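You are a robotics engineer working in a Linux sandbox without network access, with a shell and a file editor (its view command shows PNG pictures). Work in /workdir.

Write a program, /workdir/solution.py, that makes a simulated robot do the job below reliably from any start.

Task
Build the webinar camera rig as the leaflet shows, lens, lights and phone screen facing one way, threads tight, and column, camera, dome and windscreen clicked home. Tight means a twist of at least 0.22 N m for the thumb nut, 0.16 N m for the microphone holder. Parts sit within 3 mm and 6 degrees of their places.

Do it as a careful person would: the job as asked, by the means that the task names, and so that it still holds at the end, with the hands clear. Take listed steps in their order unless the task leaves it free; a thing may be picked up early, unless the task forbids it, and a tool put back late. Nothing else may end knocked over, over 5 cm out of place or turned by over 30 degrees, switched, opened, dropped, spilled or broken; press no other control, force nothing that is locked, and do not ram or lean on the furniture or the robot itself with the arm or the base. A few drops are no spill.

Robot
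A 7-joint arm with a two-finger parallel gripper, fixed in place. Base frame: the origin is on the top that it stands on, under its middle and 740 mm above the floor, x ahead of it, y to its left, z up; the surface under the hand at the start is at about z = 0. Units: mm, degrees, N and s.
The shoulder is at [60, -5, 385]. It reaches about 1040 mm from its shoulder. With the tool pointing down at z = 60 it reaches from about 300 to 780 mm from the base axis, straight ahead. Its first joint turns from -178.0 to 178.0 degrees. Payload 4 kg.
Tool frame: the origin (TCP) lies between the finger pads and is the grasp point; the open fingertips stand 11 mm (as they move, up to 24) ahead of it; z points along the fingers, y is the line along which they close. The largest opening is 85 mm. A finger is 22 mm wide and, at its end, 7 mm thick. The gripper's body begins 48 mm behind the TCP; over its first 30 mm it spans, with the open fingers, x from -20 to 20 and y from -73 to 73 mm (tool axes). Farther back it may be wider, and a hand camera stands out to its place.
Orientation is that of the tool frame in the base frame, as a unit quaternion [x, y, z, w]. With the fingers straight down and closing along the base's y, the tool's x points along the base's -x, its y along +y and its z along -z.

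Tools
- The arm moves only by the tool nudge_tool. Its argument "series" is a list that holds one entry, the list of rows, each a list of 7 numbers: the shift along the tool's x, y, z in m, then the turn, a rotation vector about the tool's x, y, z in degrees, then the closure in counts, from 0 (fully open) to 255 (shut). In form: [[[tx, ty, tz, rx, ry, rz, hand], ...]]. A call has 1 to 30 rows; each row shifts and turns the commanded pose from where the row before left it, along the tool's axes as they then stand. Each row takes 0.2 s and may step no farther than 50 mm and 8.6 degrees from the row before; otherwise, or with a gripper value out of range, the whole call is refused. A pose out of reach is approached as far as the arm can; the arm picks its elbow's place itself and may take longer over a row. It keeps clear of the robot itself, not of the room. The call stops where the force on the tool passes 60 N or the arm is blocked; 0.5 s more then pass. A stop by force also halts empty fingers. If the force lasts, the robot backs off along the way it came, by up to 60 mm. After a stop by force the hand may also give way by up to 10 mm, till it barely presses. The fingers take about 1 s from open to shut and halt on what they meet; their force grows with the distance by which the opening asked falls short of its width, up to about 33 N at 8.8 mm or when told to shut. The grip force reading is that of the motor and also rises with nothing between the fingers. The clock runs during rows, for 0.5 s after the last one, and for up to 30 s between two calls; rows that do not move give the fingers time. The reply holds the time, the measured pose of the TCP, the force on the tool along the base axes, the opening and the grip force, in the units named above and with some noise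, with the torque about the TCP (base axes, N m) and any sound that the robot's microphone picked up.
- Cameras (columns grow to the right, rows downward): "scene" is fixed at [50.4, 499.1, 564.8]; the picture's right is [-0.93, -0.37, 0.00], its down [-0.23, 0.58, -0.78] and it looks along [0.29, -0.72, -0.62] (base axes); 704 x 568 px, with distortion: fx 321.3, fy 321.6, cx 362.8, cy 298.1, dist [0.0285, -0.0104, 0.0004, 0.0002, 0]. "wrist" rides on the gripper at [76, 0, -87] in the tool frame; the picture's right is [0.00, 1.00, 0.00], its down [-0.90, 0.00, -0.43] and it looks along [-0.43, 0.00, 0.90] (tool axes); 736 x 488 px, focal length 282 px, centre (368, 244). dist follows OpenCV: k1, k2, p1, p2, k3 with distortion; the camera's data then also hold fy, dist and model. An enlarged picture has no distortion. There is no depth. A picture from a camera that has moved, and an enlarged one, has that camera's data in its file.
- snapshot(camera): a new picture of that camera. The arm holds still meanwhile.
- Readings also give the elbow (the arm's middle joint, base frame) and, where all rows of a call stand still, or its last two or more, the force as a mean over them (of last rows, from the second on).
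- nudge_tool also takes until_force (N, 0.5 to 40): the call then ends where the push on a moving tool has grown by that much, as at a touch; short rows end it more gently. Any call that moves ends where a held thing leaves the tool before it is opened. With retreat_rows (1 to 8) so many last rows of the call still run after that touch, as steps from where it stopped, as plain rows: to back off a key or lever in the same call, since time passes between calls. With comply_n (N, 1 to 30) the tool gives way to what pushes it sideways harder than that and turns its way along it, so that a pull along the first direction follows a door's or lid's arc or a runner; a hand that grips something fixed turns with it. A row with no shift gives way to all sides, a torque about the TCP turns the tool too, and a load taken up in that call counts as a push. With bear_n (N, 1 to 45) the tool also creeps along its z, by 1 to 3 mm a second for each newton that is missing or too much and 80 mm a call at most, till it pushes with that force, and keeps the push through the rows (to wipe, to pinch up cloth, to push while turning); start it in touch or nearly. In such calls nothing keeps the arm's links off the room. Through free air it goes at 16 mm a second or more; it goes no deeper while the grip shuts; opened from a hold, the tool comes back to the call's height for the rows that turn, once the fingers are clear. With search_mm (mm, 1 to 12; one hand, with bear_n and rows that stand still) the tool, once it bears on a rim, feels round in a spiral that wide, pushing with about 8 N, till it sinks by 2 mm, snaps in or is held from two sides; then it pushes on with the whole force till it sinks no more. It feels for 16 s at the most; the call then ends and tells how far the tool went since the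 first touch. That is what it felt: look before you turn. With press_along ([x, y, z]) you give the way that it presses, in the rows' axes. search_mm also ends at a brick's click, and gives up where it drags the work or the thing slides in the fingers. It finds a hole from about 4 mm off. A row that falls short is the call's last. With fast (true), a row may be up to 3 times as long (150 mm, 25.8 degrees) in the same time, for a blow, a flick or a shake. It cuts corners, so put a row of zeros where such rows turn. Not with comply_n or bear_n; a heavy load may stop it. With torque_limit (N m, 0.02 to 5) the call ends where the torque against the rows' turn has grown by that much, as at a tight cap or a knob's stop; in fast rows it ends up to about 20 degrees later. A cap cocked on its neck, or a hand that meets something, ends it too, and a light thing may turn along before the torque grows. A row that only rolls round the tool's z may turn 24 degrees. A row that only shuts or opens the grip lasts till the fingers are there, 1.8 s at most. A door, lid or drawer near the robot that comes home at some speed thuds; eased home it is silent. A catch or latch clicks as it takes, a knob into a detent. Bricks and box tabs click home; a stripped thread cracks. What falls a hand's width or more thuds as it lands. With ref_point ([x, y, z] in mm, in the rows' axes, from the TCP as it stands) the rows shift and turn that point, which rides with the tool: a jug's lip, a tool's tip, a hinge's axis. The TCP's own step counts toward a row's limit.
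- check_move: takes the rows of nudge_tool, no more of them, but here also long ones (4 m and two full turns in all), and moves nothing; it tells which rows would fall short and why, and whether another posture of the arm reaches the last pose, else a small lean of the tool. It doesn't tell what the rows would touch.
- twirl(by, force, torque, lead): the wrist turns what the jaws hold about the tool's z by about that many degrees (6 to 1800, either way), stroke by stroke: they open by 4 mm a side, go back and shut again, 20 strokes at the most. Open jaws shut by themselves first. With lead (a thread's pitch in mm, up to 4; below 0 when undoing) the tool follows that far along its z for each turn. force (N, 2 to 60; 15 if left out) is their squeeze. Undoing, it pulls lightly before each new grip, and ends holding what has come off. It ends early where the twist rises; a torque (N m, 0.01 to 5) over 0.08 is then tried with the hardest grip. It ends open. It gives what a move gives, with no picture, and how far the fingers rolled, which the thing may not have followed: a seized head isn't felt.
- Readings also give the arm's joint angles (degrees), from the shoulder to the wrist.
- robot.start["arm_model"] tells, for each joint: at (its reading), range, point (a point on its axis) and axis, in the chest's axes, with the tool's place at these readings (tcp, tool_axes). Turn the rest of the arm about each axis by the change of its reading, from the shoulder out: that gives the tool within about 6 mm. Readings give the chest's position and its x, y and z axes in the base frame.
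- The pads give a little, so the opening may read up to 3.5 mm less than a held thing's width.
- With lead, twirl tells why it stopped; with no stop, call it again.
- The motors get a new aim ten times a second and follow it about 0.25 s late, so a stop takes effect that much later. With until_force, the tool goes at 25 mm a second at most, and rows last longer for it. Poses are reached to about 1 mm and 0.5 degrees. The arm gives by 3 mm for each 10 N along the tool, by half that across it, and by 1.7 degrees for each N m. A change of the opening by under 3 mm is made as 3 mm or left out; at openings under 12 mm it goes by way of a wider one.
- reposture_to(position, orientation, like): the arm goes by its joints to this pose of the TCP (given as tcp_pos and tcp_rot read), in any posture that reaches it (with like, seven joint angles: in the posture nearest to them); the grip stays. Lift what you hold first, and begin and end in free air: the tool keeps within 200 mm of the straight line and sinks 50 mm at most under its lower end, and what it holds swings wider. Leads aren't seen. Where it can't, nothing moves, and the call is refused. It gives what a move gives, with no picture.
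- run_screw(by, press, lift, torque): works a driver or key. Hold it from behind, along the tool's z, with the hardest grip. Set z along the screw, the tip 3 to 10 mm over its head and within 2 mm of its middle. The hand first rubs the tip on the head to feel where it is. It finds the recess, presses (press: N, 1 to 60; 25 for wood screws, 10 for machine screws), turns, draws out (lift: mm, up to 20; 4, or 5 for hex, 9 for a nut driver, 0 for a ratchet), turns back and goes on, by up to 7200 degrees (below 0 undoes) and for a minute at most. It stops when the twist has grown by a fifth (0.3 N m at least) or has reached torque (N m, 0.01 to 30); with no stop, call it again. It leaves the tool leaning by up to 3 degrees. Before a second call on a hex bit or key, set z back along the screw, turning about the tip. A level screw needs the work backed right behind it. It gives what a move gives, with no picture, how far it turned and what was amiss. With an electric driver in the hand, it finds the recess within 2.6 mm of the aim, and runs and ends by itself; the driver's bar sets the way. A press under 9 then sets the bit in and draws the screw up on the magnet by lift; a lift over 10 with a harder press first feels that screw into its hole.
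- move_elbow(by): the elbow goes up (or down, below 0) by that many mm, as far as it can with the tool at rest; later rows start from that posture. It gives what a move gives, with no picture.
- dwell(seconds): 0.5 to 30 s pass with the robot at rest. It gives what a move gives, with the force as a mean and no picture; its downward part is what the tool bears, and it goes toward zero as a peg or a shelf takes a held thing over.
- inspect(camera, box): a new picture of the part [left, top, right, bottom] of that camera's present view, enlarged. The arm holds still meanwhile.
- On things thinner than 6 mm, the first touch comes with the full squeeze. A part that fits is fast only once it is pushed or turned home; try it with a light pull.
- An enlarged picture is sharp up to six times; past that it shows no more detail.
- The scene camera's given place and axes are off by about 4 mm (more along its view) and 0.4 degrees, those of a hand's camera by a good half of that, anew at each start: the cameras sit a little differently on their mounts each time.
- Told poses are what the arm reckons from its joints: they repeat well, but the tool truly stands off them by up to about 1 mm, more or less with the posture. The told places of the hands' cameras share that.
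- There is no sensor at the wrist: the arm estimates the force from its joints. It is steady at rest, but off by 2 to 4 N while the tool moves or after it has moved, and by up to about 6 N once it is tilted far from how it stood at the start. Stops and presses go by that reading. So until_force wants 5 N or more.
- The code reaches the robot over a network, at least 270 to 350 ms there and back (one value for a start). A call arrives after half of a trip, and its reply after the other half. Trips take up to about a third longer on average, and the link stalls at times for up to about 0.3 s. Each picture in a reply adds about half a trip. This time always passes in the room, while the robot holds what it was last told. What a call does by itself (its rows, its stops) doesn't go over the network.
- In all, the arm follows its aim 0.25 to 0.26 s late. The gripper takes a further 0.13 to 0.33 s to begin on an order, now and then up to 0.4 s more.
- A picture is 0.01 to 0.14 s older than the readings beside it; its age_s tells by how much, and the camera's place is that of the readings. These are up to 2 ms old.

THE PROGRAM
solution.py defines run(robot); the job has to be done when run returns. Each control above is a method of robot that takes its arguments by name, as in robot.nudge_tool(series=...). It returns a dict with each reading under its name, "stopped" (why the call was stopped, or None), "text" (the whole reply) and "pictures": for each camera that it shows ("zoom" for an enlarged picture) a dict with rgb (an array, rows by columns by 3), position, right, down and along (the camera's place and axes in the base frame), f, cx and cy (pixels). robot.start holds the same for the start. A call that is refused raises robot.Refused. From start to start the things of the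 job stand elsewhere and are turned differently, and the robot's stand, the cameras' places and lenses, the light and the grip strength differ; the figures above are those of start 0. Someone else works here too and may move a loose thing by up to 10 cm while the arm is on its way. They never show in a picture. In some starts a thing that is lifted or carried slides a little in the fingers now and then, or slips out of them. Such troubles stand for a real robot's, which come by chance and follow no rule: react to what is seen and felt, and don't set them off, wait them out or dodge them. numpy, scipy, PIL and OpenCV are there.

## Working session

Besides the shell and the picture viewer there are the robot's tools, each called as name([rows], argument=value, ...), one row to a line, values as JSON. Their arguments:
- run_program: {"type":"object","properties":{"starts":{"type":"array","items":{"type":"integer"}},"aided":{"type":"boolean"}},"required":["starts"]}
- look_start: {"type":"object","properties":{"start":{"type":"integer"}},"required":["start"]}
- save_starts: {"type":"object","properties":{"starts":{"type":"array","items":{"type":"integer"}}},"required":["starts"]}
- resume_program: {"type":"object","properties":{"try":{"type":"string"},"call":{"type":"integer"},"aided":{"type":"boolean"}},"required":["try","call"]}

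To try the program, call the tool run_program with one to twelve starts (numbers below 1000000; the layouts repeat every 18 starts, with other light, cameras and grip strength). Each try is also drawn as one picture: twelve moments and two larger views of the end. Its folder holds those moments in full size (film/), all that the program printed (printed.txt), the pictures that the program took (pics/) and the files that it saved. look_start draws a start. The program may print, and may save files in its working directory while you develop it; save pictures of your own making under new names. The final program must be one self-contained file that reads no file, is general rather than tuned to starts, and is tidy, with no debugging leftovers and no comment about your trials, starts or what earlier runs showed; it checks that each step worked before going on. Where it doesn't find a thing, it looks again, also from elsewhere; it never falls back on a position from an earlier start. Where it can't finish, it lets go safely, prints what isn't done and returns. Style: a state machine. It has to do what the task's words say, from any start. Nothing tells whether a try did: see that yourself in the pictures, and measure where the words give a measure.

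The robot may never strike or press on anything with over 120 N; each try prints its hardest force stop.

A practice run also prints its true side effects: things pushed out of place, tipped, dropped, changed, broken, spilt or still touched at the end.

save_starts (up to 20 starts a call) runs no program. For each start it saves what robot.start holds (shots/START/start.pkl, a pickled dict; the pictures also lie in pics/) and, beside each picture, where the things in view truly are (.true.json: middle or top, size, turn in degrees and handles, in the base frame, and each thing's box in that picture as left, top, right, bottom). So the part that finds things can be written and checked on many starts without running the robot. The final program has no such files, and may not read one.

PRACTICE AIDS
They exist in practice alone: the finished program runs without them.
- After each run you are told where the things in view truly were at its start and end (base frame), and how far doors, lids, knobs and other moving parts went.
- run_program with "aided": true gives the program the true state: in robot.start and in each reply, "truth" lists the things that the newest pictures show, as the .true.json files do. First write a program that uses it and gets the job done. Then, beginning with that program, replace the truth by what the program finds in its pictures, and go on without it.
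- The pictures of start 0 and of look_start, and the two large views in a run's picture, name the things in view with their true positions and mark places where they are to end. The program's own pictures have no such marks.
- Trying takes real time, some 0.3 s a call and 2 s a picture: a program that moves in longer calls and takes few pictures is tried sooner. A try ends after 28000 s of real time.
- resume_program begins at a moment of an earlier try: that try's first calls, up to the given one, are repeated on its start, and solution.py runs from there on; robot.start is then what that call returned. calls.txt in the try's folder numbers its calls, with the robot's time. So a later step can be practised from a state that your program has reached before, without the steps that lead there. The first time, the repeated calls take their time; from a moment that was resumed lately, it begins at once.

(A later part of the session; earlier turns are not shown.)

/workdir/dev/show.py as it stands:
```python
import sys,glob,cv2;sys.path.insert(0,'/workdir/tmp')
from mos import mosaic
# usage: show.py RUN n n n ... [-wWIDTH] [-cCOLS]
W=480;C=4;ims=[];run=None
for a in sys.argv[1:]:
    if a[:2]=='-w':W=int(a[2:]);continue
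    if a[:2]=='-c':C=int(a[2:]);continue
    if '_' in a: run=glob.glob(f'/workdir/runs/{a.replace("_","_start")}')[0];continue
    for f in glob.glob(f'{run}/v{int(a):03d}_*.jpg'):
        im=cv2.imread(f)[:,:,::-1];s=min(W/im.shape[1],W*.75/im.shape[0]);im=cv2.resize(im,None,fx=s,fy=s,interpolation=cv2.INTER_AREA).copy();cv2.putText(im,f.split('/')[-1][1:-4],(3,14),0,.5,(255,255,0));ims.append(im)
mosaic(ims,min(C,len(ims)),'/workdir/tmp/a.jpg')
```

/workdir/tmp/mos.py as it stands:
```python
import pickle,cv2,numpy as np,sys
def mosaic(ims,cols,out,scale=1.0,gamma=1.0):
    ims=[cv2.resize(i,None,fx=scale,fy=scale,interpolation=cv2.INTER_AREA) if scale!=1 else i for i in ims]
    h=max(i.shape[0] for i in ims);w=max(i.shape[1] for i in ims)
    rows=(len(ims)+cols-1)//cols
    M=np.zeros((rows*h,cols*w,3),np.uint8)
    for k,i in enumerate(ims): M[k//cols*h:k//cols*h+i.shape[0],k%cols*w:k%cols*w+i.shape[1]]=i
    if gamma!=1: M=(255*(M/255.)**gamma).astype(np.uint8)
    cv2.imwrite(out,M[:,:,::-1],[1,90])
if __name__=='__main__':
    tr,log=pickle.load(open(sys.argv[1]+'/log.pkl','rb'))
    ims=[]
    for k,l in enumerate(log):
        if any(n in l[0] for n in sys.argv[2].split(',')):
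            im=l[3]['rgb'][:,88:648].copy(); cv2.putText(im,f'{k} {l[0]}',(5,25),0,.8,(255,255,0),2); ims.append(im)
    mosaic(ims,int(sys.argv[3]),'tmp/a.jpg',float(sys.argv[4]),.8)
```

```bash
cd /workdir; cat src/k_bench.py src/c_parts.py; cat dev/trace.py
```

```text
# ------------------------------------------------------- what is known so far

KIT = ["crossbar", "phone", "diffuser", "diffuser", "washer", "holder", "nut", "windscreen", "dome", "cradle",
       "camera", "light", "light", "column", "microphone"]
# Stretches of the desk in the board's frame: middle, half size, and the distance and number of looks they take.
ZONES = {"left": ((-290, 0), (200, 220), 480, 3), "middle": ((0, 0), (170, 220), 430, 2),
         "right": ((280, 0), (190, 220), 460, 3)}
USUAL_SIDE = {"phone": "right", "diffuser": "right", "light": "right", "cradle": "right"}
LEAFLET_PLACE = shift(0, 215)
UNSEEN = [(Shape(Box(940, 440, (0, 100), "any"), gap=30, skin_gap=30), np.eye(4)),
          (Shape(Box(70, 12, (0, 145), "any")), HOMES["phone"][0]),
          (Shape(Box(560, (0, 30), (0, 300), "any"), gap=20, skin_gap=20), LEAFLET_PLACE @ shift(0, -15) @ LEAFLET_LEAN)]
LEAFLET_AND_RIM = Shape(Box(444, (0, 2), (-10, 318), "paper"), gap=100, skin_gap=100)
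AT_HOME = 0.3  # the least score of a part in the rack
GLIMPSED, SEEN = 0.37, 0.47  # the least agreement of a fit from afar and from near
OVER_ALL_PARTS = 170


class Thing:
    def __init__(self, kind):
        self.kind, self.pose, self.views, self.shunned = kind, None, [], collections.Counter()
        self.last_seen, self.searches = None, 0
        self.racked = self.offered = self.clicked = self.tight = False

    @property
    def shape(self):
        return SHAPES[self.kind]

    @property
    def middle(self):
        return apply(self.pose, self.shape.middle)

    def frame(self, margin):
        return apply(self.pose, self.shape.box(margin))

    def doubt(self):
        """Has it looked at afresh before it is taken."""
        self.views, self.racked, self.offered = [], False, False

    def lose(self):
        self.pose, self.last_seen = None, self.middle

    def shun(self, move):
        """Makes the way of taking it that went wrong less likely next time."""
        self.shunned[move.index] += 5


class Bench:
    """Where the board and all things stand, and the ways of finding that out."""

    def __init__(self, arm):
        self.arm, self.board, self.cast = arm, None, None
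        self.base, self.leaflet = Thing("base"), Thing("leaflet")
        self.parts = [Thing(kind) for kind in KIT]

    def standing(self, *but):
        things = [t for t in (self.base, self.leaflet, *self.parts) if t.pose is not None and t not in but]
        return [(RACK, self.board)] + [(t.shape, t.pose) for t in things]

    def room(self, *but):
        return Room(self.board, self.standing(*but))

    def relief(self, thing, level):
        """The relief of all else that reaches down to some height."""
        others = self.standing(self.leaflet, thing)
        return Relief(self.board, [(shape, T) for shape, T in others if apply(T, shape.box())[:, 2].min() < level])

    def evidence(self, views, point):
        return [Evidence(v, mat_grey(v, self.board, self.cast), np.linalg.norm(v.eye - point)) for v in views]

    def go_and_look(self, room, points, distance, earlier=(), tiles=1):
        """A picture of the points from a side that is unlike the earlier ones."""
        floor = OVER_ALL_PARTS if any(t.pose is None for t in self.parts) else 0
        for farther, steepest in ((1, 50), (1.3, 65), (1.7, 65)):
            tools = choose_vantage(self.arm, room, points, farther * distance, [v.eye for v in earlier], steepest)
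            for tool in itertools.islice(tools, 5):
                if self.arm.travel(tool, room, floor=floor):
                    return self.arm.photograph(points, tiles)
        raise NoWay("no place to look from")

    def look_over(self, zone, room):
        middle, half, distance, count = ZONES[zone]
        points, views = apply(self.board, np.r_[middle, 25] + CORNERS * np.r_[half, 25] * (0.88, 0.88, 1)), []
        for _ in range(count):
            views.append(self.go_and_look(room, points, distance, views, tiles=2))
        return views

    def scene(self):
        return straightened(self.arm.call("snapshot", camera="scene")["pictures"]["scene"])

    def place_board(self):
        """Finds the board roughly, from where the hand is and if need be from around there."""
        arm, pictures = self.arm, self.arm.robot.start["pictures"]
        views, start = [straightened(pictures["scene"]), View(pictures["wrist"], arm.tool, arm.opening, arm.mount)], arm.tool
        for swivel in (25, -25, None):
            self.board, merit = find_board(views)
            if merit > 1.2:
                return
            if swivel:
                arm.straight(turn(Z, swivel) @ moved(start, 60 * Z))
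                views = [self.scene(), arm.photograph()]
        raise Trouble("the board isn't to be seen")

    def survey(self):
        self.place_board()
        arm, unseen = self.arm, Room(self.board, [(shape, self.board @ T) for shape, T in UNSEEN])
        order = sorted(ZONES, key=lambda z: ZONES[z][0][0], reverse=apply(inverse(self.board), arm.tool[:3, 3])[0] > 0)
        seen, wide = {}, []
        for zone in order:
            seen[zone] = self.look_over(zone, unseen)
            wide.append(self.scene())
            if zone == "middle":
                wide.append(self.go_and_look(unseen, apply(self.board @ LEAFLET_PLACE, CORNERS * (330, 90, 120) + (0, 50, 120)), 480))
        self.take_stock(seen, wide)
        if any(t.pose is None for t in self.parts):
            self.look_everywhere()

    def take_stock(self, seen, wide):
        views = sum(seen.values(), [])
        self.arm.mount.set(rough_mount(views))
        self.board = calibrate(views, find_board(views[::2], self.board)[0], LANDMARKS)
        greys = np.array([mat_grey(v, self.board, None) for v in views])
        self.cast = np.median(greys - greys.mean(1, keepdims=True), 0)
        self.base.pose = self.board @ BASE_ON_BOARD
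        place = self.board @ LEAFLET_PLACE
        rough = find_leaflet(self.evidence(wide, place[:3, 3]), place, 150)[0]
        self.leaflet.pose = refine(self.leaflet.shape, rough, views + wide, (12, 8, 5, 3), leeway([15, 15, 4], [2, 2, 5]))
        self.identify({side: seen[side] + seen["middle"] for side in ("left", "right")})

    def follow_leaflet(self):
        shape, before = self.leaflet.shape, self.leaflet.pose
        evidence = self.evidence([self.scene()], self.leaflet.middle)
        T, merit = find_leaflet(evidence, before @ inverse(LEAFLET_LEAN), 105)
        far = np.linalg.norm(apply(T, shape.box()) - self.leaflet.frame(0), axis=1).max() > 25
        if far and merit > max(0.8, scores(shape, before[None], evidence, 6)[0] + 0.25):
            self.leaflet.pose = T

    def identify(self, seen):
        """Looks for every missing part in the views of the board's sides, on its usual side first."""
        evidence = {side: self.evidence(views, apply(self.board, (*ZONES[side][0], 20))) for side, views in seen.items()}
        for usual, thing, side in itertools.product((True, False), self.parts, seen):
            if thing.pose is None and usual == (USUAL_SIDE.get(thing.kind, "left") == side):
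                xs = np.sign(ZONES[side][0][0]) * np.arange(-20, 520, 6)
                spots = apply(self.board, list(itertools.product(xs, range(-220, 240, 6), [0])))
                if thing.last_seen is not None and thing.searches % 2:
                    spots = spots[np.linalg.norm((spots - thing.last_seen)[:, :2], axis=1) > 30]
                self.seek(thing, evidence[side], spots)

    def explain(self, evidence, *but):
        for e in evidence:
            e.forget()
            for shape, T in [(MAT, self.board), (STAND, np.eye(4)), (LEAFLET_AND_RIM, self.leaflet.pose), *self.standing(*but)]:
                flat = shape in (MAT, self.base.shape) or (shape is SHAPES["crossbar"] and T[2, 3] > 100)
                e.explain(shape, T, filled=not flat)

    def seek(self, thing, evidence, spots):
        """Looks for a part where the kit keeps it, then on all the spots."""
        self.explain(evidence, thing)
        shape, taken = thing.shape, [t.middle for t in (self.base, *self.parts) if t.pose is not None]
        homes = [T for T in self.board @ np.reshape(HOMES.get(thing.kind, []), (-1, 4, 4))
                 if np.linalg.norm(apply(T, shape.middle) - taken, axis=1).min() > 15]
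        if thing.kind in RACKED and homes:
            merits = scores(shape, np.array(homes), evidence, 1.5)
            if merits.max() > AT_HOME:
                thing.pose, thing.merit, thing.racked = homes[merits.argmax()], merits.max(), True
                return
        behind = apply(inverse(self.leaflet.pose @ inverse(LEAFLET_LEAN)), spots)
        spots = spots[((np.abs(behind[:, 0]) > 210) | (behind[:, 1] < 0)) & (STAND.body.distance(spots * (1, 1, 0) + Z) > 5)]
        levels = [40] + [400] * any(t.pose is not None and t.pose[2, 3] > 100 for t in self.parts)
        T, thing.merit = max((search(thing.kind, evidence, self.relief(thing, level), spots, homes, self.standing(thing))
                              for level in levels), key=lambda found: found[1])
        for e in evidence:
            e.forget()
        if thing.merit > GLIMPSED:
            thing.pose = T

    def examine(self, thing):
        """Looks at a loose part from two or three sides and fits it afresh; it counts as lost if it isn't there."""
        room, guess, frame, views = self.room(), thing.pose, thing.frame(22), []
        relief, middle = self.relief(thing, max(thing.middle[2], 40)), thing.middle
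        spots = middle + np.array(list(itertools.product(range(-20, 21, 4), range(-20, 21, 4), [0])))
        try:
            while len(views) < 3:
                views.append(self.go_and_look(room, frame, 190 + thing.shape.radius, views))
                if len(views) > 1:
                    evidence = self.evidence(views, middle)
                    self.explain(evidence, thing)
                    T, thing.merit = search(thing.kind, evidence, relief, spots, [guess], self.standing(thing))
                    if not GLIMPSED < thing.merit < SEEN + 0.08:
                        break
            if thing.merit > SEEN:
                thing.pose, thing.views = T, views
        finally:
            if not thing.views:
                thing.lose()

    def confirm(self, thing, view):
        """Whether a new view shows the part where it was; its pose gains from that view."""
        others = self.standing(thing)
        T = refine(thing.shape, thing.pose, [view], (3, 2, 1), leeway(1.5, 3), blockers=others)
        thing.merit = agreement(thing.shape, T, [view], others)
        if thing.merit < GLIMPSED or np.linalg.norm(apply(T, thing.shape.middle) - thing.middle) > 4:
            return False
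        thing.views = thing.views[-2:] + [view]
        prior = leeway([1, 1, 0.25], [0.4, 0.4, 0.8]) if thing.racked else leeway(1, 2)
        thing.pose = refine(thing.shape, T, thing.views, (1.5, 1, 0.7), prior, thing.pose, others)
        return True

    @staticmethod
    def track(things, view, point, *blockers):
        """The small shift with which a view shows things that hang together round a point."""
        group = Group([(t.shape, t.pose) for t in things], point, 60)
        return refine(group, np.eye(4), [view], (2.5, 1.5, 1, 0.7), leeway([1, 1, 0.3], [0.1, 0.1, 0.4]), blockers=blockers)

    def look_at_seat(self, thing, seat, depth):
        """Fits a part that should be on its seat, or stuck on the way there; tells whether it is to be seen there."""
        shape, others, prior, foot = thing.shape, self.standing(thing), leeway([1.5, 1.5, 3], 3), np.zeros(3)
        views = [self.arm.photograph(thing.frame(12), tiles=2)]
        starts = [thing.pose] + [moved(seat, h * Z) for h in np.arange(4, depth + 3, 4)]
        if shape.radius > 60:
            starts += [seat @ turn(axis, degrees) for axis in (X, Y) for degrees in (3.5, -3.5)]
        for _ in range(2):
            views.append(self.go_and_look(self.room(), thing.frame(14), 170 + shape.radius, views, tiles=2))
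            seated = refine(shape, seat, views, (2.5, 1.5, 1, 0.7), prior, blockers=others, pivot=foot)
            T, merit = best_fit(shape, seated, starts, views, prior, SLIGHT_LEAD, others, foot)
            thing.merit = merit
            if merit > SEEN:
                thing.pose, thing.views = T, views
                return True
        return False

    def settle(self, thing, seat):
        """Fits a seated part once more, now that its height is known."""
        thing.pose = refine(thing.shape, thing.pose, thing.views, (1, 0.7), leeway([0.7, 0.7, 0.15], [0.5, 0.5, 2]), seat,
                            self.standing(thing), np.zeros(3))
        thing.doubt()

    def look_everywhere(self):
        room = self.room()
        seen = {zone: self.look_over(zone, room) for zone in ZONES}
        self.identify({side: seen[side] + seen["middle"] for side in ("left", "right")})

    def look_for(self, thing):
        """Looks for a missing part round the place where it was last known, then all over the board."""
        thing.searches += 1
        self.follow_leaflet()
        if thing.last_seen is not None and thing.searches % 3:
            room, near, views = self.room(), np.r_[thing.last_seen[:2], 20], []
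            for _ in range(3):
                views.append(self.go_and_look(room, near + CORNERS * (120, 120, 20), 380, views, tiles=2))
            spots = near + np.array(list(itertools.product(range(-135, 136, 5), range(-135, 136, 5), [0])))
            self.seek(thing, self.evidence(views, near), spots)
        if thing.pose is None:
            self.look_everywhere()
# ------------------------------------------------------------------- parts
# Each part's frame: origin under its middle as built in, z up, the front towards -y.

FORWARD = turn(X, 90)
SHAPES = {
    "base": Shape(
        Box(260, 160, (2, 16), "slate"), Box(38, 38, (16, 36), "black").at(0, 45),
        Lathe([(4, 16), (4, 25.8), (3, 27)], "metal").at(-85, -40),
        Box(20.8, 20.8, (8, 36)).at(0, 45), Box(80, 26, (7, 16)).at(80, -40), gap=3, skin_gap=7),
    "holder": Shape(rod(16.7, 0, 40, "teal"), rod(11.7, 16, 40), rod(4.3, 0, 12)),
    "column": Shape(
        Box(20, 20, (0, 120), "metal"), Box(35.6, 35.6, (120, 124), "metal"), Box(14, 14, (124, 132), "metal"),
        Lathe([(4, 132), (4, 154), (3.2, 155)], "metal")),
    "crossbar": Shape(
        Box(270, 30, (0, 10), "blue"), Box(40, (-75, -15), (0, 10), "blue"),
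        Box(22, 22, (10, 18), "black").at(-115), Box(22, 22, (10, 18), "black").at(115),
        Box(14.8, 14.8, (0, 10)), Box(12.6, 12.6, (0, 10)).at(0, -58),
        Box(11, 11, (0, 18)).at(-115), Box(11, 11, (0, 18)).at(115), gap=2.5, skin_gap=5),
    "washer": Shape(rod(14, 0, 5, "white"), rod(4.5, 0, 5), skin_gap=3),
    "nut": Shape(rod(16.7, 4, 18, "orange"), rod(9, 0, 4, "orange"), rod(4.3, 0, 18)),
    "camera": Shape(
        RoundedBox(58, 34, (9, 49), 4, "black"), Box(12, 12, (0, 9), "metal"),
        Lathe([(3.6, 49), (3.6, 55), (2.6, 56)], "metal"),
        rod(16, 17, 25, "metal", shift(z=29) @ FORWARD), rod(14.5, 25, 32, "metal", shift(z=29) @ FORWARD)),
    "dome": Shape(Lathe([(8.9, 0), (8.9, 18.2), (4.9, 23)], "red"), rod(3.7, 0, 9), gap=1.5, skin_gap=3),
    "light": Shape(
        Box(74, (-2, 12), (23, 73), "black"), Box(74, 24, (17, 23), "black"), Box(10, 10, (0, 17), "metal"),
        *(Box(5, (-12, -2), (23, 73), "black").at(x) for x in (-34.5, 34.5)),
        *(Box(5, (-12, -7.6), (23, 73), "black").at(x) for x in (-29.5, 29.5)),
        Box(59.6, (-2, -1), (24.7, 71.2), "lamp"), seams=True),
    "diffuser": Shape(Box(61.8, 4.2, (0, 66), "cream")),
    "cradle": Shape(Box(78, 24, (0, 34), "green"), Box(67.8, 10.8, (9, 34))),
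    "microphone": Shape(rod(11, 0, 61, "metal"), Lathe([(9.5, 61), (9.5, 85.7), (7.5, 88)], "black")),
    "phone": Shape(Box(65.6, 8.8, (0, 134), "pink"), Box(64.2, (-4.4, -4), (1, 133), "black"),
                   rod(2.6, 4, 4.5, "metal", shift(z=130) @ FORWARD), gap=3, skin_gap=6),
    "windscreen": Shape(rod(18, 0, 28, "yellow"), Lathe([(18, 28), (16, 36), (9.7, 40.5), (7.5, 41.3), (0.5, 42)], "yellow"),
                        rod(9.8, 0, 26), seams=True),
}


# The board's frame: origin on the desk under its middle, turned like the base on it.
BOARD_HALF, BOARD_TOP = np.array([410, 165]), 8.0
JOB_HALF_WIDTH, JOB_BACK = 560, 590  # the walls and other people's things lie beyond
BASE_ON_BOARD = shift(0, 45, BOARD_TOP)
MAT = Shape(Box(*2 * BOARD_HALF, (0, BOARD_TOP), "mat"), gap=8, skin_gap=20)
POCKETS = [((-300, 90), 23.4, 23.4, 20), ((-200, 90), 21.4, 21.4, 22), ((-210, -15), 13.4, 13.4, 10),
           ((210, -30), 11.4, 11.4, 18), ((320, -30), 11.4, 11.4, 18), ((210, -120), 63.4, 5.6, 22),
           ((320, -120), 63.4, 5.6, 22), ((320, 85), 67.6, 10.8, 22)]
RACK = Shape(
    *(Box(w + 12, d + 12, (8, 8 + h), "wood").at(*at) for at, w, d, h in POCKETS),
    *(Box(w, d, (8, 8 + h)).at(*at) for at, w, d, h in POCKETS),
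    *(Box(10, 44, (8, 20), "wood").at(x, -82) for x in (-60, 60)), Box(48, 10, (8, 20), "wood").at(0, -122),
    *(rod(3, 8, 11, "wood").at(*at) for at in ((-300, -20), (-330, -115), (-260, -115))),
    rod(3, 8, 21, "wood").at(-190, -115), gap=2.5)
SHAPES["leaflet"] = Shape(Box(420, (0, 3), (4, 306), "paper"), gap=8, skin_gap=12)
LEAFLET_LEAN = turn(X, -30)
# Where on the board the kit keeps its parts.
HOMES = {"crossbar": [shift(0, -82, 20)], "washer": [shift(-190, -115, 16)], "phone": [shift(320, 85, 8)],
         "diffuser": [shift(x, -120, 8) for x in (210, 320)], "light": [shift(x, -30, 9) for x in (210, 320)],
         "camera": [shift(-210, -15, 9)], "column": [shift(-200, 90, 8)], "microphone": [shift(-300, 90, 8)]}
RACKED = ("crossbar", "washer", "phone", "diffuser")




# ---- practice-only tracing
import pickle,time,os,json,resource
np.set_printoptions(precision=1,suppress=True,linewidth=200)
_log=open('o.txt','w');_n=[0,0]
def P(*x): _log.write(' '.join(f'{v:.2f}' if isinstance(v,(float,np.floating)) else str(v) for v in x)+'\n');_log.flush()
_print=print
def print(*x): P('!!',*x);_print(*x)
def _d(A,B):
    "B relative to A in world axes"
    return f"{(B-A)[:3,3]}{Rotation.from_matrix(B[:3,:3]@A[:3,:3].T).as_rotvec(degrees=True)}"
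def _ov(name,view,items):
    k=2 if view.size.max()<500 else 1
    im=(255*(view.rgb/255.)**.7).astype(np.uint8).copy()
    for sh,T in items:
        idx=edges_in_view(sh,T,view,[i for i in items if i[1] is not T],most=3000)
        for u in view.project(apply(T,sh.edge[idx]))[0]: cv2.circle(im,(int(u[0]*16),int(u[1]*16)),16,(0,255,0),-1,cv2.LINE_AA,4)
    _n[1]+=1;cv2.imwrite(f'v{_n[1]:03d}_{name}.jpg',im[:,:,::-1],[1,88])
    c=view.told;pickle.dump((dict(rgb=cv2.imencode('.jpg',view.rgb,[1,97])[1],position=c[:3,3],right=c[:3,0],down=c[:3,1],along=c[:3,2],f=view.f,cx=view.centre[0]+.5,cy=view.centre[1]+.5),view.tool,view.opening,view.mount.error,[([k for k in SHAPES if SHAPES[k] is s][0],T) for s,T in items]),open(f'v{_n[1]:03d}.pkl','wb'))
    return _n[1]
def _h(rep):
    s=_S[0]
    return f"h={s.height()+rep['tcp_pos'][2]-s.arm.tool[2,3]:.1f}" if s.held is not None else f"z={rep['tcp_pos'][2]}"
_S=[None]
class Spy:
    def __init__(s,r): s.r=r;s.start=r.start;s.Refused=r.Refused
    def __getattr__(s,name):
        def f(**k):
            if time.time()-_t0>_LIMIT: raise TimeoutError
            rep=getattr(s.r,name)(**k);_n[0]+=1
            if name not in('inspect','snapshot'):
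                o={a:b for a,b in k.items() if a not in('series','position','orientation','like','press_along')}
                extra=[l for l in rep['text'].split('\n') if l.strip() and l.split(':')[0].strip(' 0123456789') not in _KEYS]
                if extra or rep['stopped'] or 'bear_n' in o or name=='twirl':
                    st=(rep['stopped'] or '').replace('the force on the tool changed by as much as was asked; the commanded pose now lies on the row\'s line, as far along as the tool got','TOUCH').replace('; the commanded pose is now the measured one','').replace('it sank and bears again, or is held from two sides','SANK').replace('stopped in ','')
                    P(f"   #{_n[0]} {name[:6]}{list(o.values()) if name!='twirl' else ''} t={rep['time_s']:.0f} {_h(rep)} F={rep['ft_force']}",st,' | '.join(extra).replace('the tool went since the first touch','went')[:250])
            return rep
        return f
_KEYS={"joints allow a turn about the tool's z of",'stopped','stopped in row','time_s','tcp_pos','tcp_rot','ft_force','torque','opening','gripper_force','joint angles','elbow','chest position','chest axes','mean force'}
def _wrap(cls,name,after):
    old=getattr(cls,name)
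    def f(s,*a,**k):
        pre=dict(s.__dict__);pre['poses']={id(x):x.pose for x in a if isinstance(x,Thing)};pre['support']=s.seat() if cls is Builder and s.step else None
        r=None
        try: r=old(s,*a,**k);return r
        finally:
            try: after(s,pre,r,*a)
            except Exception as e: P('trace error',name,repr(e))
    f.__name__=name;setattr(cls,name,f)
def _brd(b,t): return f"{apply(inverse(b.board),t.middle).round()} tilt {angle(t.pose[:3,2],Z):.0f}" if t.pose is not None else 'LOST'
_wrap(Bench,'identify',lambda b,p,r,seen:P('found',[(t.kind[:4],round(float(getattr(t,'merit',0)),2)) for t in b.parts]))
def _pk(v):
    c=v.told;return (dict(rgb=cv2.imencode('.jpg',v.rgb,[1,97])[1],position=c[:3,3],right=c[:3,0],down=c[:3,1],along=c[:3,2],f=v.f,cx=v.centre[0]+.5,cy=v.centre[1]+.5),v.tool)
_wrap(Bench,'take_stock',lambda b,p,r,seen,wide:pickle.dump(({z:[_pk(v) for v in vs] for z,vs in seen.items()},[_pk(v) for v in wide],p['board']),open('survey.pkl','wb')))
def _ex(b,p,r,t):
    P('  examine',t.kind,t.merit,_brd(b,t),_d(p['poses'][id(t)],t.pose) if t.pose is not None else '',[_ov('exam_'+t.kind,v,[(t.shape,t.pose)]) for v in t.views])
_wrap(Bench,'examine',_ex)
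_wrap(Bench,'confirm',lambda b,p,r,t,v:P('  confirm',r,t.merit,_d(p['poses'][id(t)],t.pose),_ov('conf_'+t.kind,v,[(t.shape,t.pose)])))
_wrap(Bench,'follow_leaflet',lambda b,p,r:_lf.append(b.leaflet.pose) or len(_lf)>1 and _lf[-2] is not _lf[-1] and P('  LEAFLET moved',_d(*_lf[-2:])));_lf=[]
_wrap(Bench,'look_for',lambda b,p,r,t:P('  look_for',t.kind,getattr(t,'merit',0),_brd(b,t)))
def _pl(s,p,r):
    m=s.move
    if m: P('  plan','final' if m.final else 'haul' if m.askew else 'rest',m.cost,f"tilt {angle((m.start@m.grasp)[:3,2],-Z):.0f}>{angle((m.end@m.grasp)[:3,2],-Z):.0f} w {m.width:.1f} slack {m.slack} at {m.grasp[:3,3]}",'' if m.final else apply(inverse(s.bench.board),m.end[:3,3]),'cpu',round(time.process_time()))
_wrap(Builder,'plan',_pl)
_fit=fit_held;_last=[None,0]
def fit_held(shape,T,e,*a):
    r=_fit(shape,T,e,*a);_last[:]=e.view,agreement(shape,r[0],[e.view],a[2]),r[1];return r
def _sh(s,p,r,view=None):
    if s.held is not None:
        items=[(s.part.shape,_last[0].tool@s.held)]+([(t.shape,s.drift@t.pose) for t in s.rig.values()] if view else [])
        c=s.part.shape.middle;A,B=p['held']@shift(*c),s.held@shift(*c)
        P('  held'+' SLID'*_last[2],_last[1],'op',s.arm.opening,_d(A,B) if np.linalg.norm((A-B)[:3,3])>.7 or turn_between(A,B)>1.2 else '',_ov('held_'+s.part.kind,_last[0],items))
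_wrap(Builder,'see_held',_sh)
_wrap(Builder,'align',lambda s,p,r:r and P('  aligned: seat moved',(s.drift@s.seat()-s.seat())[:3,3],'off',_d(s.destination(),s.in_hand())))
_wrap(Builder,'insert',lambda s,p,r:r and P('  inserted' if r.__name__=='push_home' else '  NOT IN',_d(s.destination(),s.in_hand()),s.arm.sounds or ''))
def _las(b,p,r,t,seat,depth):
    P('  seat',r,t.merit,_d(seat,t.pose),[_ov('seat_'+t.kind,v,[(t.shape,t.pose)]) for v in (t.views if r else _pics[-3:])])
_wrap(Bench,'look_at_seat',_las)
_photo=Arm.photograph;_pics=[]
def _ph(s,*a,**k):
    _pics[:]=_pics[-3:]+[_photo(s,*a,**k)];return _pics[-1]
Arm.photograph=_ph
def _save(s,p,r):
    P('==',('clear ' if s.clearing else '')+(s.step.name if s.step else 'end'),'call',_n[0],'base',_d(s.bench.board@BASE_ON_BOARD,s.bench.base.pose),'t',s.arm.reply['time_s'],'cpu',round(time.process_time()),'real',round(time.time()-_t0),'MB',resource.getrusage(0).ru_maxrss//1024)
    b=s.bench;things=[b.base,b.leaflet]+b.parts
    pickle.dump((b.board,b.cast,s.arm.mount.error,[(t.pose,t.clicked,t.racked) for t in things],{k:things.index(t) for k,t in s.rig.items()},s.arm.closure),open(f'state{_n[0]}.pkl','wb'))
_wrap(Builder,'choose',_save)
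_fin=Builder.finish
def finish(s):
    if s.step is None and len(s.rig)>1:
        b=s.bench;pts=apply(b.base.pose,CORNERS*(150,70,100)+(0,0,115));views=[]
        for _ in range(3): views.append(b.go_and_look(b.room(),pts,420,views,tiles=4))
        D=b.track(s.rig.values(),views[0],pts.mean(0))
        for n,t in s.rig.items():
            o=b.standing(t);T=refine(t.shape,t.pose,views,(3,2,1,.7),leeway(1.5,3),blockers=o)
            P('  review',n,agreement(t.shape,T,views,o),len(matches(t.shape,T,views,o)),_d(t.pose,T))
        P([_ov('review_all',v,[(t.shape,t.pose) for t in s.rig.values()]) for v in views])
    return _fin(s)
Builder.finish=finish
_t0=time.time();_LIMIT=6000
def run(robot):
    s=Builder(Spy(robot));state=s.survey;_S[0]=s
    if robot.start['time_s']>1:
        b=s.bench;things=[b.base,b.leaflet]+b.parts;path=open('/workdir/dev/resume.txt').read().strip()
        b.board,b.cast,e,L,rig,s.arm.closure=pickle.load(open(path,'rb'));s.arm.mount.set(e);_n[0]=int(path.split('state')[-1][:-4])
        for t,l in zip(things,L): t.pose,t.clicked,t.racked=l
        s.rig={k:things[i] for k,i in rig.items()};state=s.choose
        st0=pickle.load(open('/workdir/shots/0/start.pkl','rb'));robot.start.setdefault('pictures',{}).setdefault('wrist',st0['pictures']['wrist'])
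    try: s.run(state)
    except Exception:
        import traceback;P(traceback.format_exc());_print('CRASH')
```

```bash
cd /workdir; python3 dev/show.py 023_51 88 89 91 94 95 98 101 102 113 -c3 -w500
```

```text
(no output)
```

View /workdir/tmp/a.jpg

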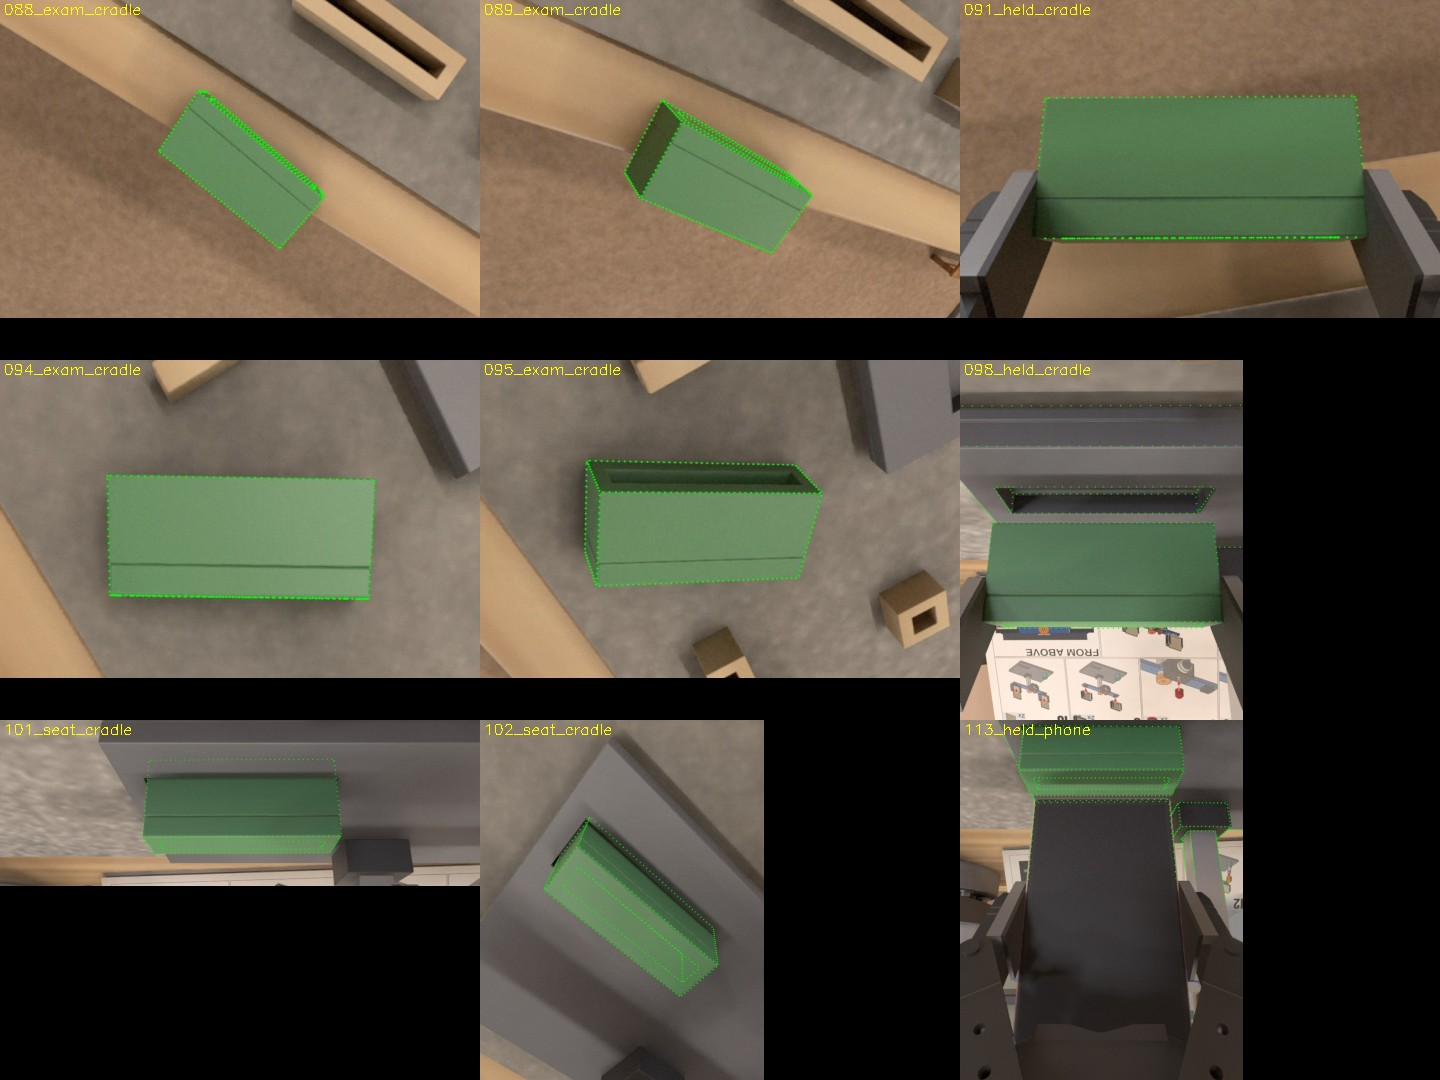

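```bash
cd /workdir; cat src/f_search.py src/j_finding.py
```

```text
# ------------------------------------------------- what pictures say of poses

# Hue, its tolerance and the least saturation, all against the grey of the mat.
HUES = {"red": (-8, 24, 0.45), "orange": (-54, 15, 0.6), "yellow": (-82, 14, 0.55), "green": (-141, 20, 0.3),
        "teal": (177, 20, 0.3), "blue": (123, 25, 0.25), "pink": (10, 40, 0.12), "wood": (-55, 22, 0.24)}


def paint_evidence(tones, paint):
    """From -1 to 1, how much each pixel speaks for the paint."""
    light, red, blue = tones.mean(-1), tones[..., 0] - tones[..., 1], tones[..., 2] - tones[..., 1]
    chroma = np.hypot(red, blue)
    grey = ramp(chroma, 0.3, 0.16)
    if paint in HUES:
        hue, tolerance, least = HUES[paint]
        off = np.abs((np.degrees(np.arctan2(blue, red)) - hue + 180) % 360 - 180)
        return 2 * ramp(off, 1.3 * tolerance, 0.7 * tolerance) * ramp(chroma, 0.8 * least, 1.2 * least) - 1
    if paint == "black":
        return 1.7 * ramp(chroma, 0.45, 0.25) * ramp(2 * np.minimum(blue, 0.12) - light, 0.1, 0.55) - 0.9
    if paint == "metal":
        return grey * (0.6 + 0.8 * ramp(np.abs(light), 0.12, 0.5)) - 0.7
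    if paint == "white":
        return 2 * grey * ramp(light, 0.2, 0.5) - 1
    if paint == "paper":
        return 1.6 * grey * ramp(light, 0.05, 0.35) - 0.6
    if paint == "lamp":
        return 2 * ramp(tones[..., 1], 0.05, 0.45) * ramp(red, 0.45, 0.3) - 1
    if paint == "cream":
        return 1.6 * ramp(red, 0.2, 0.1) * ramp(light - blue, 0.1, 0.35) * ramp(chroma, 0.5, 0.35) - 0.8
    return 0.8 * grey - 0.5


class Evidence:
    """A view's maps of paints and of edge directions, at any blur."""

    def __init__(self, view, grey, distance):
        self.view, self.maps = view, {}
        self.level = view.level_for(distance)
        self.per_mm = view.f / distance / 2 ** self.level
        self.free = self.halved(view.free, self.level)
        self.grey = grey.astype(np.float32)
        self.forget()

    def forget(self):
        """Drops what was made for the last search."""
        self.maps = {key: value for key, value in self.maps.items() if key == ("edges", 0)}
        self.open = cv2.copyMakeBorder(self.free, 1, 1, 1, 1, cv2.BORDER_CONSTANT)

    def explain(self, shape, T, filled=True):
        """Takes the pixels of a known thing, or only its outlines, out of all scores."""
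        for outline in shape.outlines:
            pixels, depth = self.view.project(apply(T, outline))
            if depth.min() > 10:
                hull = cv2.convexHull(np.clip(8 * (pixels / 2 ** self.level + 1), -1e6, 1e6).astype(np.int32))
                cv2.polylines(self.open, [hull], True, 0, int(2 * self.per_mm) + 1, shift=3)
                if filled:
                    cv2.fillConvexPoly(self.open, hull, 0, shift=3)

    @staticmethod
    def halved(image, times):
        for _ in range(times):
            image = cv2.pyrDown(image)
        return image

    def paints(self, names):
        tones = np.log(self.halved(self.view.rgb.astype(np.float32), self.level) + 4) - self.grey
        return [paint_evidence(tones, paint) * self.free for paint in names]

    def blurred(self, what, mm):
        """The map of the edges or of some paints, one under the other, and its pixels per pixel of the view."""
        if what == "open":
            return self.open, self.open.shape[::-1], 0.5 ** self.level
        if (what, 0) not in self.maps:
            self.maps[what, 0] = [m.astype(np.float16) for m in (
                [self.view.edges(self.level) * self.free[..., None]] if what == "edges" else self.paints(what))]
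        if (what, mm) not in self.maps:
            self.maps = {key: value for key, value in self.maps.items() if key[0] != what or key[1] == 0}
            sigma = max(mm * self.per_mm, 0.8)
            times = int(max(np.log2(sigma), 0))
            maps = [self.halved(m.astype(np.float32), times) for m in self.maps[what, 0]]
            maps = [cv2.GaussianBlur(m, (0, 0), 0.85 * sigma / 2 ** times) for m in maps]
            gain = 2.5 * sigma if what == "edges" else 1
            maps = [cv2.copyMakeBorder(m * np.float32(gain), 1, 1, 1, 1, cv2.BORDER_CONSTANT) for m in maps]
            self.maps[what, mm] = np.vstack(maps), maps[0].shape[1::-1], 0.5 ** (self.level + times)
        return self.maps[what, mm]

    def read(self, what, mm, flat, layer=0):
        """The map's values at points given on the camera's unit plane."""
        image, size, scale = self.blurred(what, mm)
        x, y = (np.clip(flat[k] * np.float32(self.view.f * scale) + np.float32(self.view.centre[k] * scale + 1),
                        0, size[k] - 1) for k in (0, 1))
        return cv2.remap(image, x, y + layer * size[1], cv2.INTER_LINEAR)

    def score(self, shape, poses, mm, stride=1):
        """How well the shape at each pose explains the picture's edges and paints, and what share of it is seen."""
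        edge, tangent, skin, paint, length, area = shape.looks
        seen = inverse(self.view.camera) @ poses
        sight = np.argmax((inverse(seen)[:, :3, 3] - shape.middle) @ SIGHTS.T, 1)
        rot, pos = seen[:, :3, :3].astype(np.float32), seen[:, :3, 3:].astype(np.float32)

        def turned(points):
            return np.moveaxis(rot @ np.swapaxes(points[sight, ::stride], 1, 2), 1, 0)

        def flattened(points):
            p = turned(points) + np.moveaxis(pos, 1, 0)
            return p[:2] / np.maximum(p[2], 1)

        skin, edge = flattened(skin), flattened(edge)
        paints = self.read(tuple(shape.paints), 0.6 * mm, skin, paint[sight, ::stride]) * self.read("open", 0, skin)
        shown = self.read("open", 0, edge)
        edges = (self.along_edges(edge, turned(tangent), mm) - 0.1) * shown
        return edges.mean(1) * length[sight] + 0.5 * paints.mean(1) * area[sight], shown.mean(1)

    def along_edges(self, flat, way, mm):
        """How well points that run some way (in the camera's axes) lie on the picture's edges."""
        dx, dy = way[:2] - flat * way[2]
        field = self.read("edges", mm, flat)
        along = (field[..., 0] * (dx * dx - dy * dy) + field[..., 1] * 2 * dx * dy) / (dx * dx + dy * dy + 1e-6)
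        return np.clip(along, -0.3, 1)


def rough_mount(views):
    """The shift of the camera on its mount that puts the open fingers where the pictures show them."""
    pads = PadLines()
    shifts = np.array(list(itertools.product(np.arange(-6, 6.1, 0.6), np.arange(-6, 6.1, 0.6), range(-10, 11))))
    points = np.moveaxis(apply(inverse(EYE), pads.edge) - shifts[:, None], 2, 0).astype(np.float32)
    way = (pads.tangent @ EYE[:3, :3]).T[:, None]
    merit = 0
    for view in views:
        evidence = Evidence(view, np.zeros(3), 200)
        evidence.free = np.ones_like(evidence.free)
        merit = merit + evidence.along_edges(points[:2] / points[2], way, 0.8).mean(1)
    return np.r_[shifts[merit.argmax()], 0, 0, 0]


def scores(shape, poses, evidence, mm, stride=1):
    """The mean score in the views that show each pose; it counts for less where these are few."""
    batches = np.array_split(poses, len(poses) // 3000 + 1)
    total, shown = np.hstack([np.sum([e.score(shape, batch, mm, stride) for e in evidence], 0) for batch in batches])
    return total / np.sqrt((shown + 0.01) * np.maximum(shown, min(len(evidence), 2.5)))


def distinct(shape, poses, merits, count, apart):
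    """The best poses of which no two are alike."""
    order = np.argsort(-merits)[:400 * count]
    marks = apply(poses[order], np.array([shape.middle, shape.middle + Z * shape.radius, shape.middle + Y * shape.radius]))
    marks = marks[:, :2] if shape.round else marks
    left, chosen = np.ones(len(order), bool), []
    while left.any() and len(chosen) < count:
        k = left.argmax()
        chosen.append(order[k])
        left &= np.linalg.norm(marks - marks[k], axis=2).max(1) > apart
    return poses[chosen]


def evolve(shape, poses, rate, schedule, freedom=np.eye(6), brood=40):
    """Improves each pose by random steps; the schedule lists blur and step, in mm. `rate` takes poses and blur."""
    random = np.random.default_rng(0)
    rows = np.arange(len(poses))
    for blur, step in schedule:
        steps = random.normal(size=(len(poses), brood, 6)) * (random.random((len(poses), brood, 6)) < 0.55)
        steps *= step * random.uniform(0.3, 1.2, (len(poses), brood, 1))
        steps[:, 0] = 0
        steps = (steps @ freedom).reshape(-1, 6)
        parents = np.repeat(poses, brood, 0)
        young = moved(turned_about(parents, apply(parents, shape.middle[None])[:, 0], steps[:, 3:] * 1.4 / shape.radius),
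                      steps[:, :3])
        merits = rate(young, blur).reshape(-1, brood)
        poses = young.reshape(-1, brood, 4, 4)[rows, merits.argmax(1)]
    return poses, merits.max(1)


def standings(ups, step, round_shape):
    """Orientations with each of the shape's directions `ups` pointing up, turned all round in steps."""
    found = []
    for up in ups:
        yaws = np.arange(0, 360, 360 if round_shape and abs(up[2]) > 0.99 else step)
        found.append(turn(Z, yaws) @ pose(Rotation.from_rotvec(swing(up, Z)).as_matrix()))
    return np.concatenate(found)


# ----------------------------------------------------------- finding things

def tilts(*degrees):
    return [np.array([np.sin(a), 0, np.cos(a)]) for a in np.radians(degrees)]


ANY_WAY_UP = [X, -X, Y, -Y, Z, -Z, *sphere_points(30)]
# For each kind: the paint that gives it away, and its directions that may point up when it lies about.
CLUES = {
    "holder": ("teal", tilts(0, 25, 90, 155, 180)), "column": (None, tilts(0, 86)),
    "crossbar": ("blue", [Z, -Z]), "washer": ("white", tilts(0, 25, 90)), "nut": ("orange", tilts(0, 25, 90)),
    "camera": ("black", ANY_WAY_UP), "dome": ("red", tilts(0, 70, 90, 110, 180)), "light": ("black", ANY_WAY_UP),
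    "diffuser": ("cream", [Z, Y, X]), "cradle": ("green", ANY_WAY_UP), "microphone": (None, tilts(0, 70, 90, 105, 180)),
    "phone": (None, [Z, Y, -Y]), "windscreen": ("yellow", tilts(0, 25, 70, 90, 110, 180)),
}
COARSE_TO_FINE = [(4, 5), (4, 4), (2.5, 3), (2.5, 3), (2.5, 2), (1.5, 2), (1.5, 1.5), (1.5, 1)]
FINE = [(1.5, 2), (1.5, 1.5), (1.5, 1), (0.8, 1), (0.8, 0.7), (0.8, 0.5), (0.8, 0.3)]


class Relief:
    """A height map of the desk with the known things on it."""

    CELL, CORNER, SIZE = 2.0, np.array([-600, -300]), (300, 600)

    def __init__(self, board, things):
        self.to_board = inverse(board)
        heights = np.zeros(self.SIZE, np.float32)
        for shape, T in [(MAT, board), *things]:
            own = np.zeros_like(heights)
            points = apply(self.to_board @ T, shape.cloud)
            cells = np.clip(((points[:, :2] - self.CORNER) / self.CELL).round().astype(int), 0, np.array(self.SIZE[::-1]) - 1)
            np.maximum.at(own, (cells[:, 1], cells[:, 0]), points[:, 2])
            span = int(shape.skin_gap / self.CELL) + 2 | 1
            heights = np.maximum(heights, cv2.morphologyEx(own, cv2.MORPH_CLOSE, np.ones((span, span))))
        self.low, self.high = cv2.erode(heights, np.ones((3, 3))), cv2.dilate(heights, np.ones((3, 3)))

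    def under(self, points, heights):
        cells = (apply(self.to_board, points)[..., :2] - self.CORNER) / self.CELL
        return sample(heights, cells)

    def rest(self, shape, turns, spots, most):
        """Up to so many poses that are turned so, have their middles over the spots, and lie on what is there."""
        turns = moved(turns, -apply(turns, shape.middle[None])[:, 0] * (1, 1, 0))
        points = apply(turns, shape.edge[::len(shape.edge) // 40 + 1])
        random, found = np.random.default_rng(0), []
        for spot in spots * (1, 1, 0):
            pick = random.permutation(len(turns))[:most // len(spots) + 1]
            heights = np.max(self.under(points[pick] + spot, self.low) - points[pick, :, 2], 1)
            found.append(moved(turns[pick], spot + heights[:, None] * Z))
        return np.concatenate(found)

    def misfit(self, shape, poses):
        """A penalty for poses that sink into what is there, or float over it."""
        points = apply(poses, shape.edge[::len(shape.edge) // 70 + 1])
        sunk = np.clip(self.under(points, self.low) - points[..., 2] - 1.5, 0, 10).mean(1)
        points = np.hstack([points, apply(poses, shape.middle + CORNERS * np.minimum(shape.high - shape.middle, 7))])
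        afloat = np.clip((points[..., 2] - self.under(points, self.high)).min(1) - 3, 0, 15)
        return 0.25 * sunk + 0.015 * afloat


def mat_grey(view, board, usual):
    """The mat's colour in a view, which tells its exposure and its cast."""
    pixels = np.dstack(np.meshgrid(*(np.arange(6, n, 12) for n in view.size))).reshape(-1, 2)
    pixels = pixels[view.free[pixels[:, 1], pixels[:, 0]] > 0]
    tones = np.log(cv2.blur(view.rgb, (5, 5))[pixels[:, 1], pixels[:, 0]] + 4.0)
    spots = np.abs(apply(inverse(board @ shift(0, 45)), view.on_plane(pixels, BOARD_TOP))[:, :2])
    on_mat = np.all(np.abs(apply(inverse(board), view.on_plane(pixels, BOARD_TOP))[:, :2]) < BOARD_HALF, 1)
    on_mat &= np.any(spots > (140, 90), 1)
    casts = tones - tones.mean(1, keepdims=True)
    if usual is not None:
        on_mat &= np.linalg.norm(casts - usual, axis=1) < 0.08
    if on_mat.sum() < 150:
        return (USUAL_CAST if usual is None else usual) + np.percentile(tones.mean(1), 55)
    return np.median(casts[on_mat], 0) + np.percentile(tones[on_mat].mean(1), 60)


USUAL_CAST = np.array([0.13, 0.0, -0.13])


def votes_for(paint, points, evidence):
    """How much the views speak for the paint at each point."""
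    votes = shown = 0
    for e in evidence:
        local = apply(inverse(e.view.camera), points)
        flat = (local[:, :2] / np.maximum(local[:, 2:], 1)).T[:, :, None].astype(np.float32)
        reads = np.hstack([[e.read((paint,), 4, part), e.read("open", 0, part)] for part in np.array_split(flat, 8, 1)])
        votes, shown = votes + (reads[0] * reads[1])[:, 0], shown + reads[1, :, 0]
    return votes / (shown + 0.7)


def search(kind, evidence, relief, spots, seeds=(), blockers=()):
    """The likeliest pose of a part that rests at one of the spots, and its agreement with the pictures."""
    shape, (paint, ups) = SHAPES[kind], CLUES[kind]
    spots = np.column_stack([spots[:, :2], relief.under(spots[None], relief.low)[0]])
    spots[(spots[:, 2] > 24) & (spots[:, 2] < 140), 2] = 24
    if paint:
        middles = spots + Z * np.clip(np.min(shape.high - shape.low) / 1.5, 0, 22)
        votes = votes_for(paint, middles, evidence)
        if kind == "light":
            votes = np.maximum(votes, votes_for("lamp", middles, evidence) - 0.3)
        spots = spots[np.argsort(-votes)[:int(shape.radius ** 2 / (3 if paint == "black" else 12)) + 25]]
    turns = standings(ups, np.clip(700 / shape.radius, 9, 24), shape.round)
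    poses = relief.rest(shape, turns, spots, 160000)
    poses = poses[np.argsort(-scores(shape, poses, evidence, 4, stride=3))[:12000]]
    rate, upright = rating(shape, evidence, relief), poses[:, 2, 2] > 0.95
    poses = np.concatenate([distinct(shape, group, rate(group, 4), count, 0.3 * shape.radius)
                            for group, count in ((poses[upright][:1000], 8), (poses[~upright][:4000], 28)) if len(group)])
    poses, merits = evolve(shape, poses, rate, COARSE_TO_FINE)
    poses = np.array([*distinct(shape, poses, merits, 8, 0.2 * shape.radius), *seeds])
    poses, merits = evolve(shape, poses, rate, FINE)
    rivals = [*distinct(shape, poses, merits, 3, 0.2 * shape.radius), *half_turns(shape, poses[merits.argmax()]) * 2]
    poses, merits = evolve(shape, np.array(rivals), rate, COARSE_TO_FINE[2:5] + FINE)
    rivals = distinct(shape, poses[merits > merits.max() - 0.4], merits[merits > merits.max() - 0.4], 6, 0.2 * shape.radius)
    views = [e.view for e in evidence]
    fits = np.array([refine(shape, T, views, (1.5, 1), leeway(1.5, 4), blockers=blockers, most=200) for T in rivals])
    T = fits[np.argmax(supports(shape, fits, views, blockers) + 0.25 * rate(fits, 1.5))]
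    T = refine(shape, T, views, (1, 0.7), leeway(1.5, 4), blockers=blockers)
    return T, agreement(shape, T, views, blockers)


def rating(shape, evidence, relief):
    return lambda poses, blur: scores(shape, poses, evidence, blur) - relief.misfit(shape, poses) + 0.02 * poses[:, 2, 2]


def half_turns(shape, T):
    """The poses that look much like this one."""
    centre = pose(None, shape.skin.mean(0))
    return [T @ centre @ turn(axis, 180) @ inverse(centre) for axis in ([X] if shape.round else [X, Y, Z])]


def straightened(picture):
    """A picture of the fixed camera as a view without distortion."""
    if "dist" in picture:
        lens, plain = (np.array([[picture["f"], 0, picture["cx"] - 0.5], [0, fy, picture["cy"] - 0.5], [0, 0, 1]])
                       for fy in (picture["fy"], picture["f"]))
        picture = dict(picture, rgb=cv2.undistort(picture["rgb"], lens, np.array(picture["dist"], float), None, plain))
    return View(picture, None, None, Mount())


ON_THE_LEVEL = np.diag([1, 1, 0, 0, 0, 1.0])
LANDMARKS = [(SHAPES["crossbar"], HOMES["crossbar"][0]), (SHAPES["base"], BASE_ON_BOARD), (RACK, np.eye(4))]


def find_board(views, near=None):
    """The board's pose and its score, by the crossbar, the base, the mat and the rack on it."""
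    def rate(boards, blur):
        return sum(scores(shape, boards @ T, evidence, blur) for shape, T in [*LANDMARKS, (MAT, np.eye(4))])

    if near is not None:
        evidence = [Evidence(v, mat_grey(v, near, None), np.linalg.norm(v.eye - near[:3, 3])) for v in views]
        boards, merits = evolve(SHAPES["base"], np.array([near] * 4), rate, [(6, 9), (6, 6), *COARSE_TO_FINE], ON_THE_LEVEL)
        return boards[merits.argmax()], merits.max()
    evidence = [Evidence(v, USUAL_CAST + np.log(np.median(v.rgb) + 4), 600) for v in views]
    spots = np.array([(x, y, 25) for x in range(-900, 901, 10) for y in range(-900, 901, 10) if 200 < np.hypot(x, y) < 950])
    spots = spots[np.argsort(-votes_for("blue", spots, evidence))[:350]] - 5 * Z
    bars = (pose(None, spots)[:, None] @ turn(Z, np.arange(0, 360, 6))).reshape(-1, 4, 4)
    boards = bars @ inverse(HOMES["crossbar"][0])
    boards = boards[np.argsort(-scores(SHAPES["crossbar"], bars, evidence, 9, stride=3))[:3000]]
    boards = distinct(SHAPES["base"], boards, rate(boards, 9), 12, 40)
    boards, merits = evolve(SHAPES["base"], boards, rate, [(9, 9), (9, 7), (6, 6), (6, 4), (4, 4), (4, 3)], ON_THE_LEVEL)
    return boards[merits.argmax()], merits.max()


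def find_leaflet(evidence, middle, extent):
    """The leaflet's pose and its score; it stands within some mm of a pose of its lower edge."""
    shape, offsets = SHAPES["leaflet"], np.arange(-extent, extent + 1, 15)
    places = np.array([middle @ shift(x, y) for x in offsets for y in offsets])
    poses = (places[:, None] @ turn(Z, np.arange(-45, 46, 5)) @ LEAFLET_LEAN).reshape(-1, 4, 4)

    def rate(tried, blur):
        return scores(shape, tried, evidence, blur)

    poses = distinct(shape, poses, scores(shape, poses, evidence, 9, stride=2), 5, 30)
    poses, merits = evolve(shape, poses, rate, [(9, 10), (9, 7), (6, 6), (6, 4), (4, 4), (4, 3)], ON_THE_LEVEL)
    return poses[merits.argmax()], merits.max()
```

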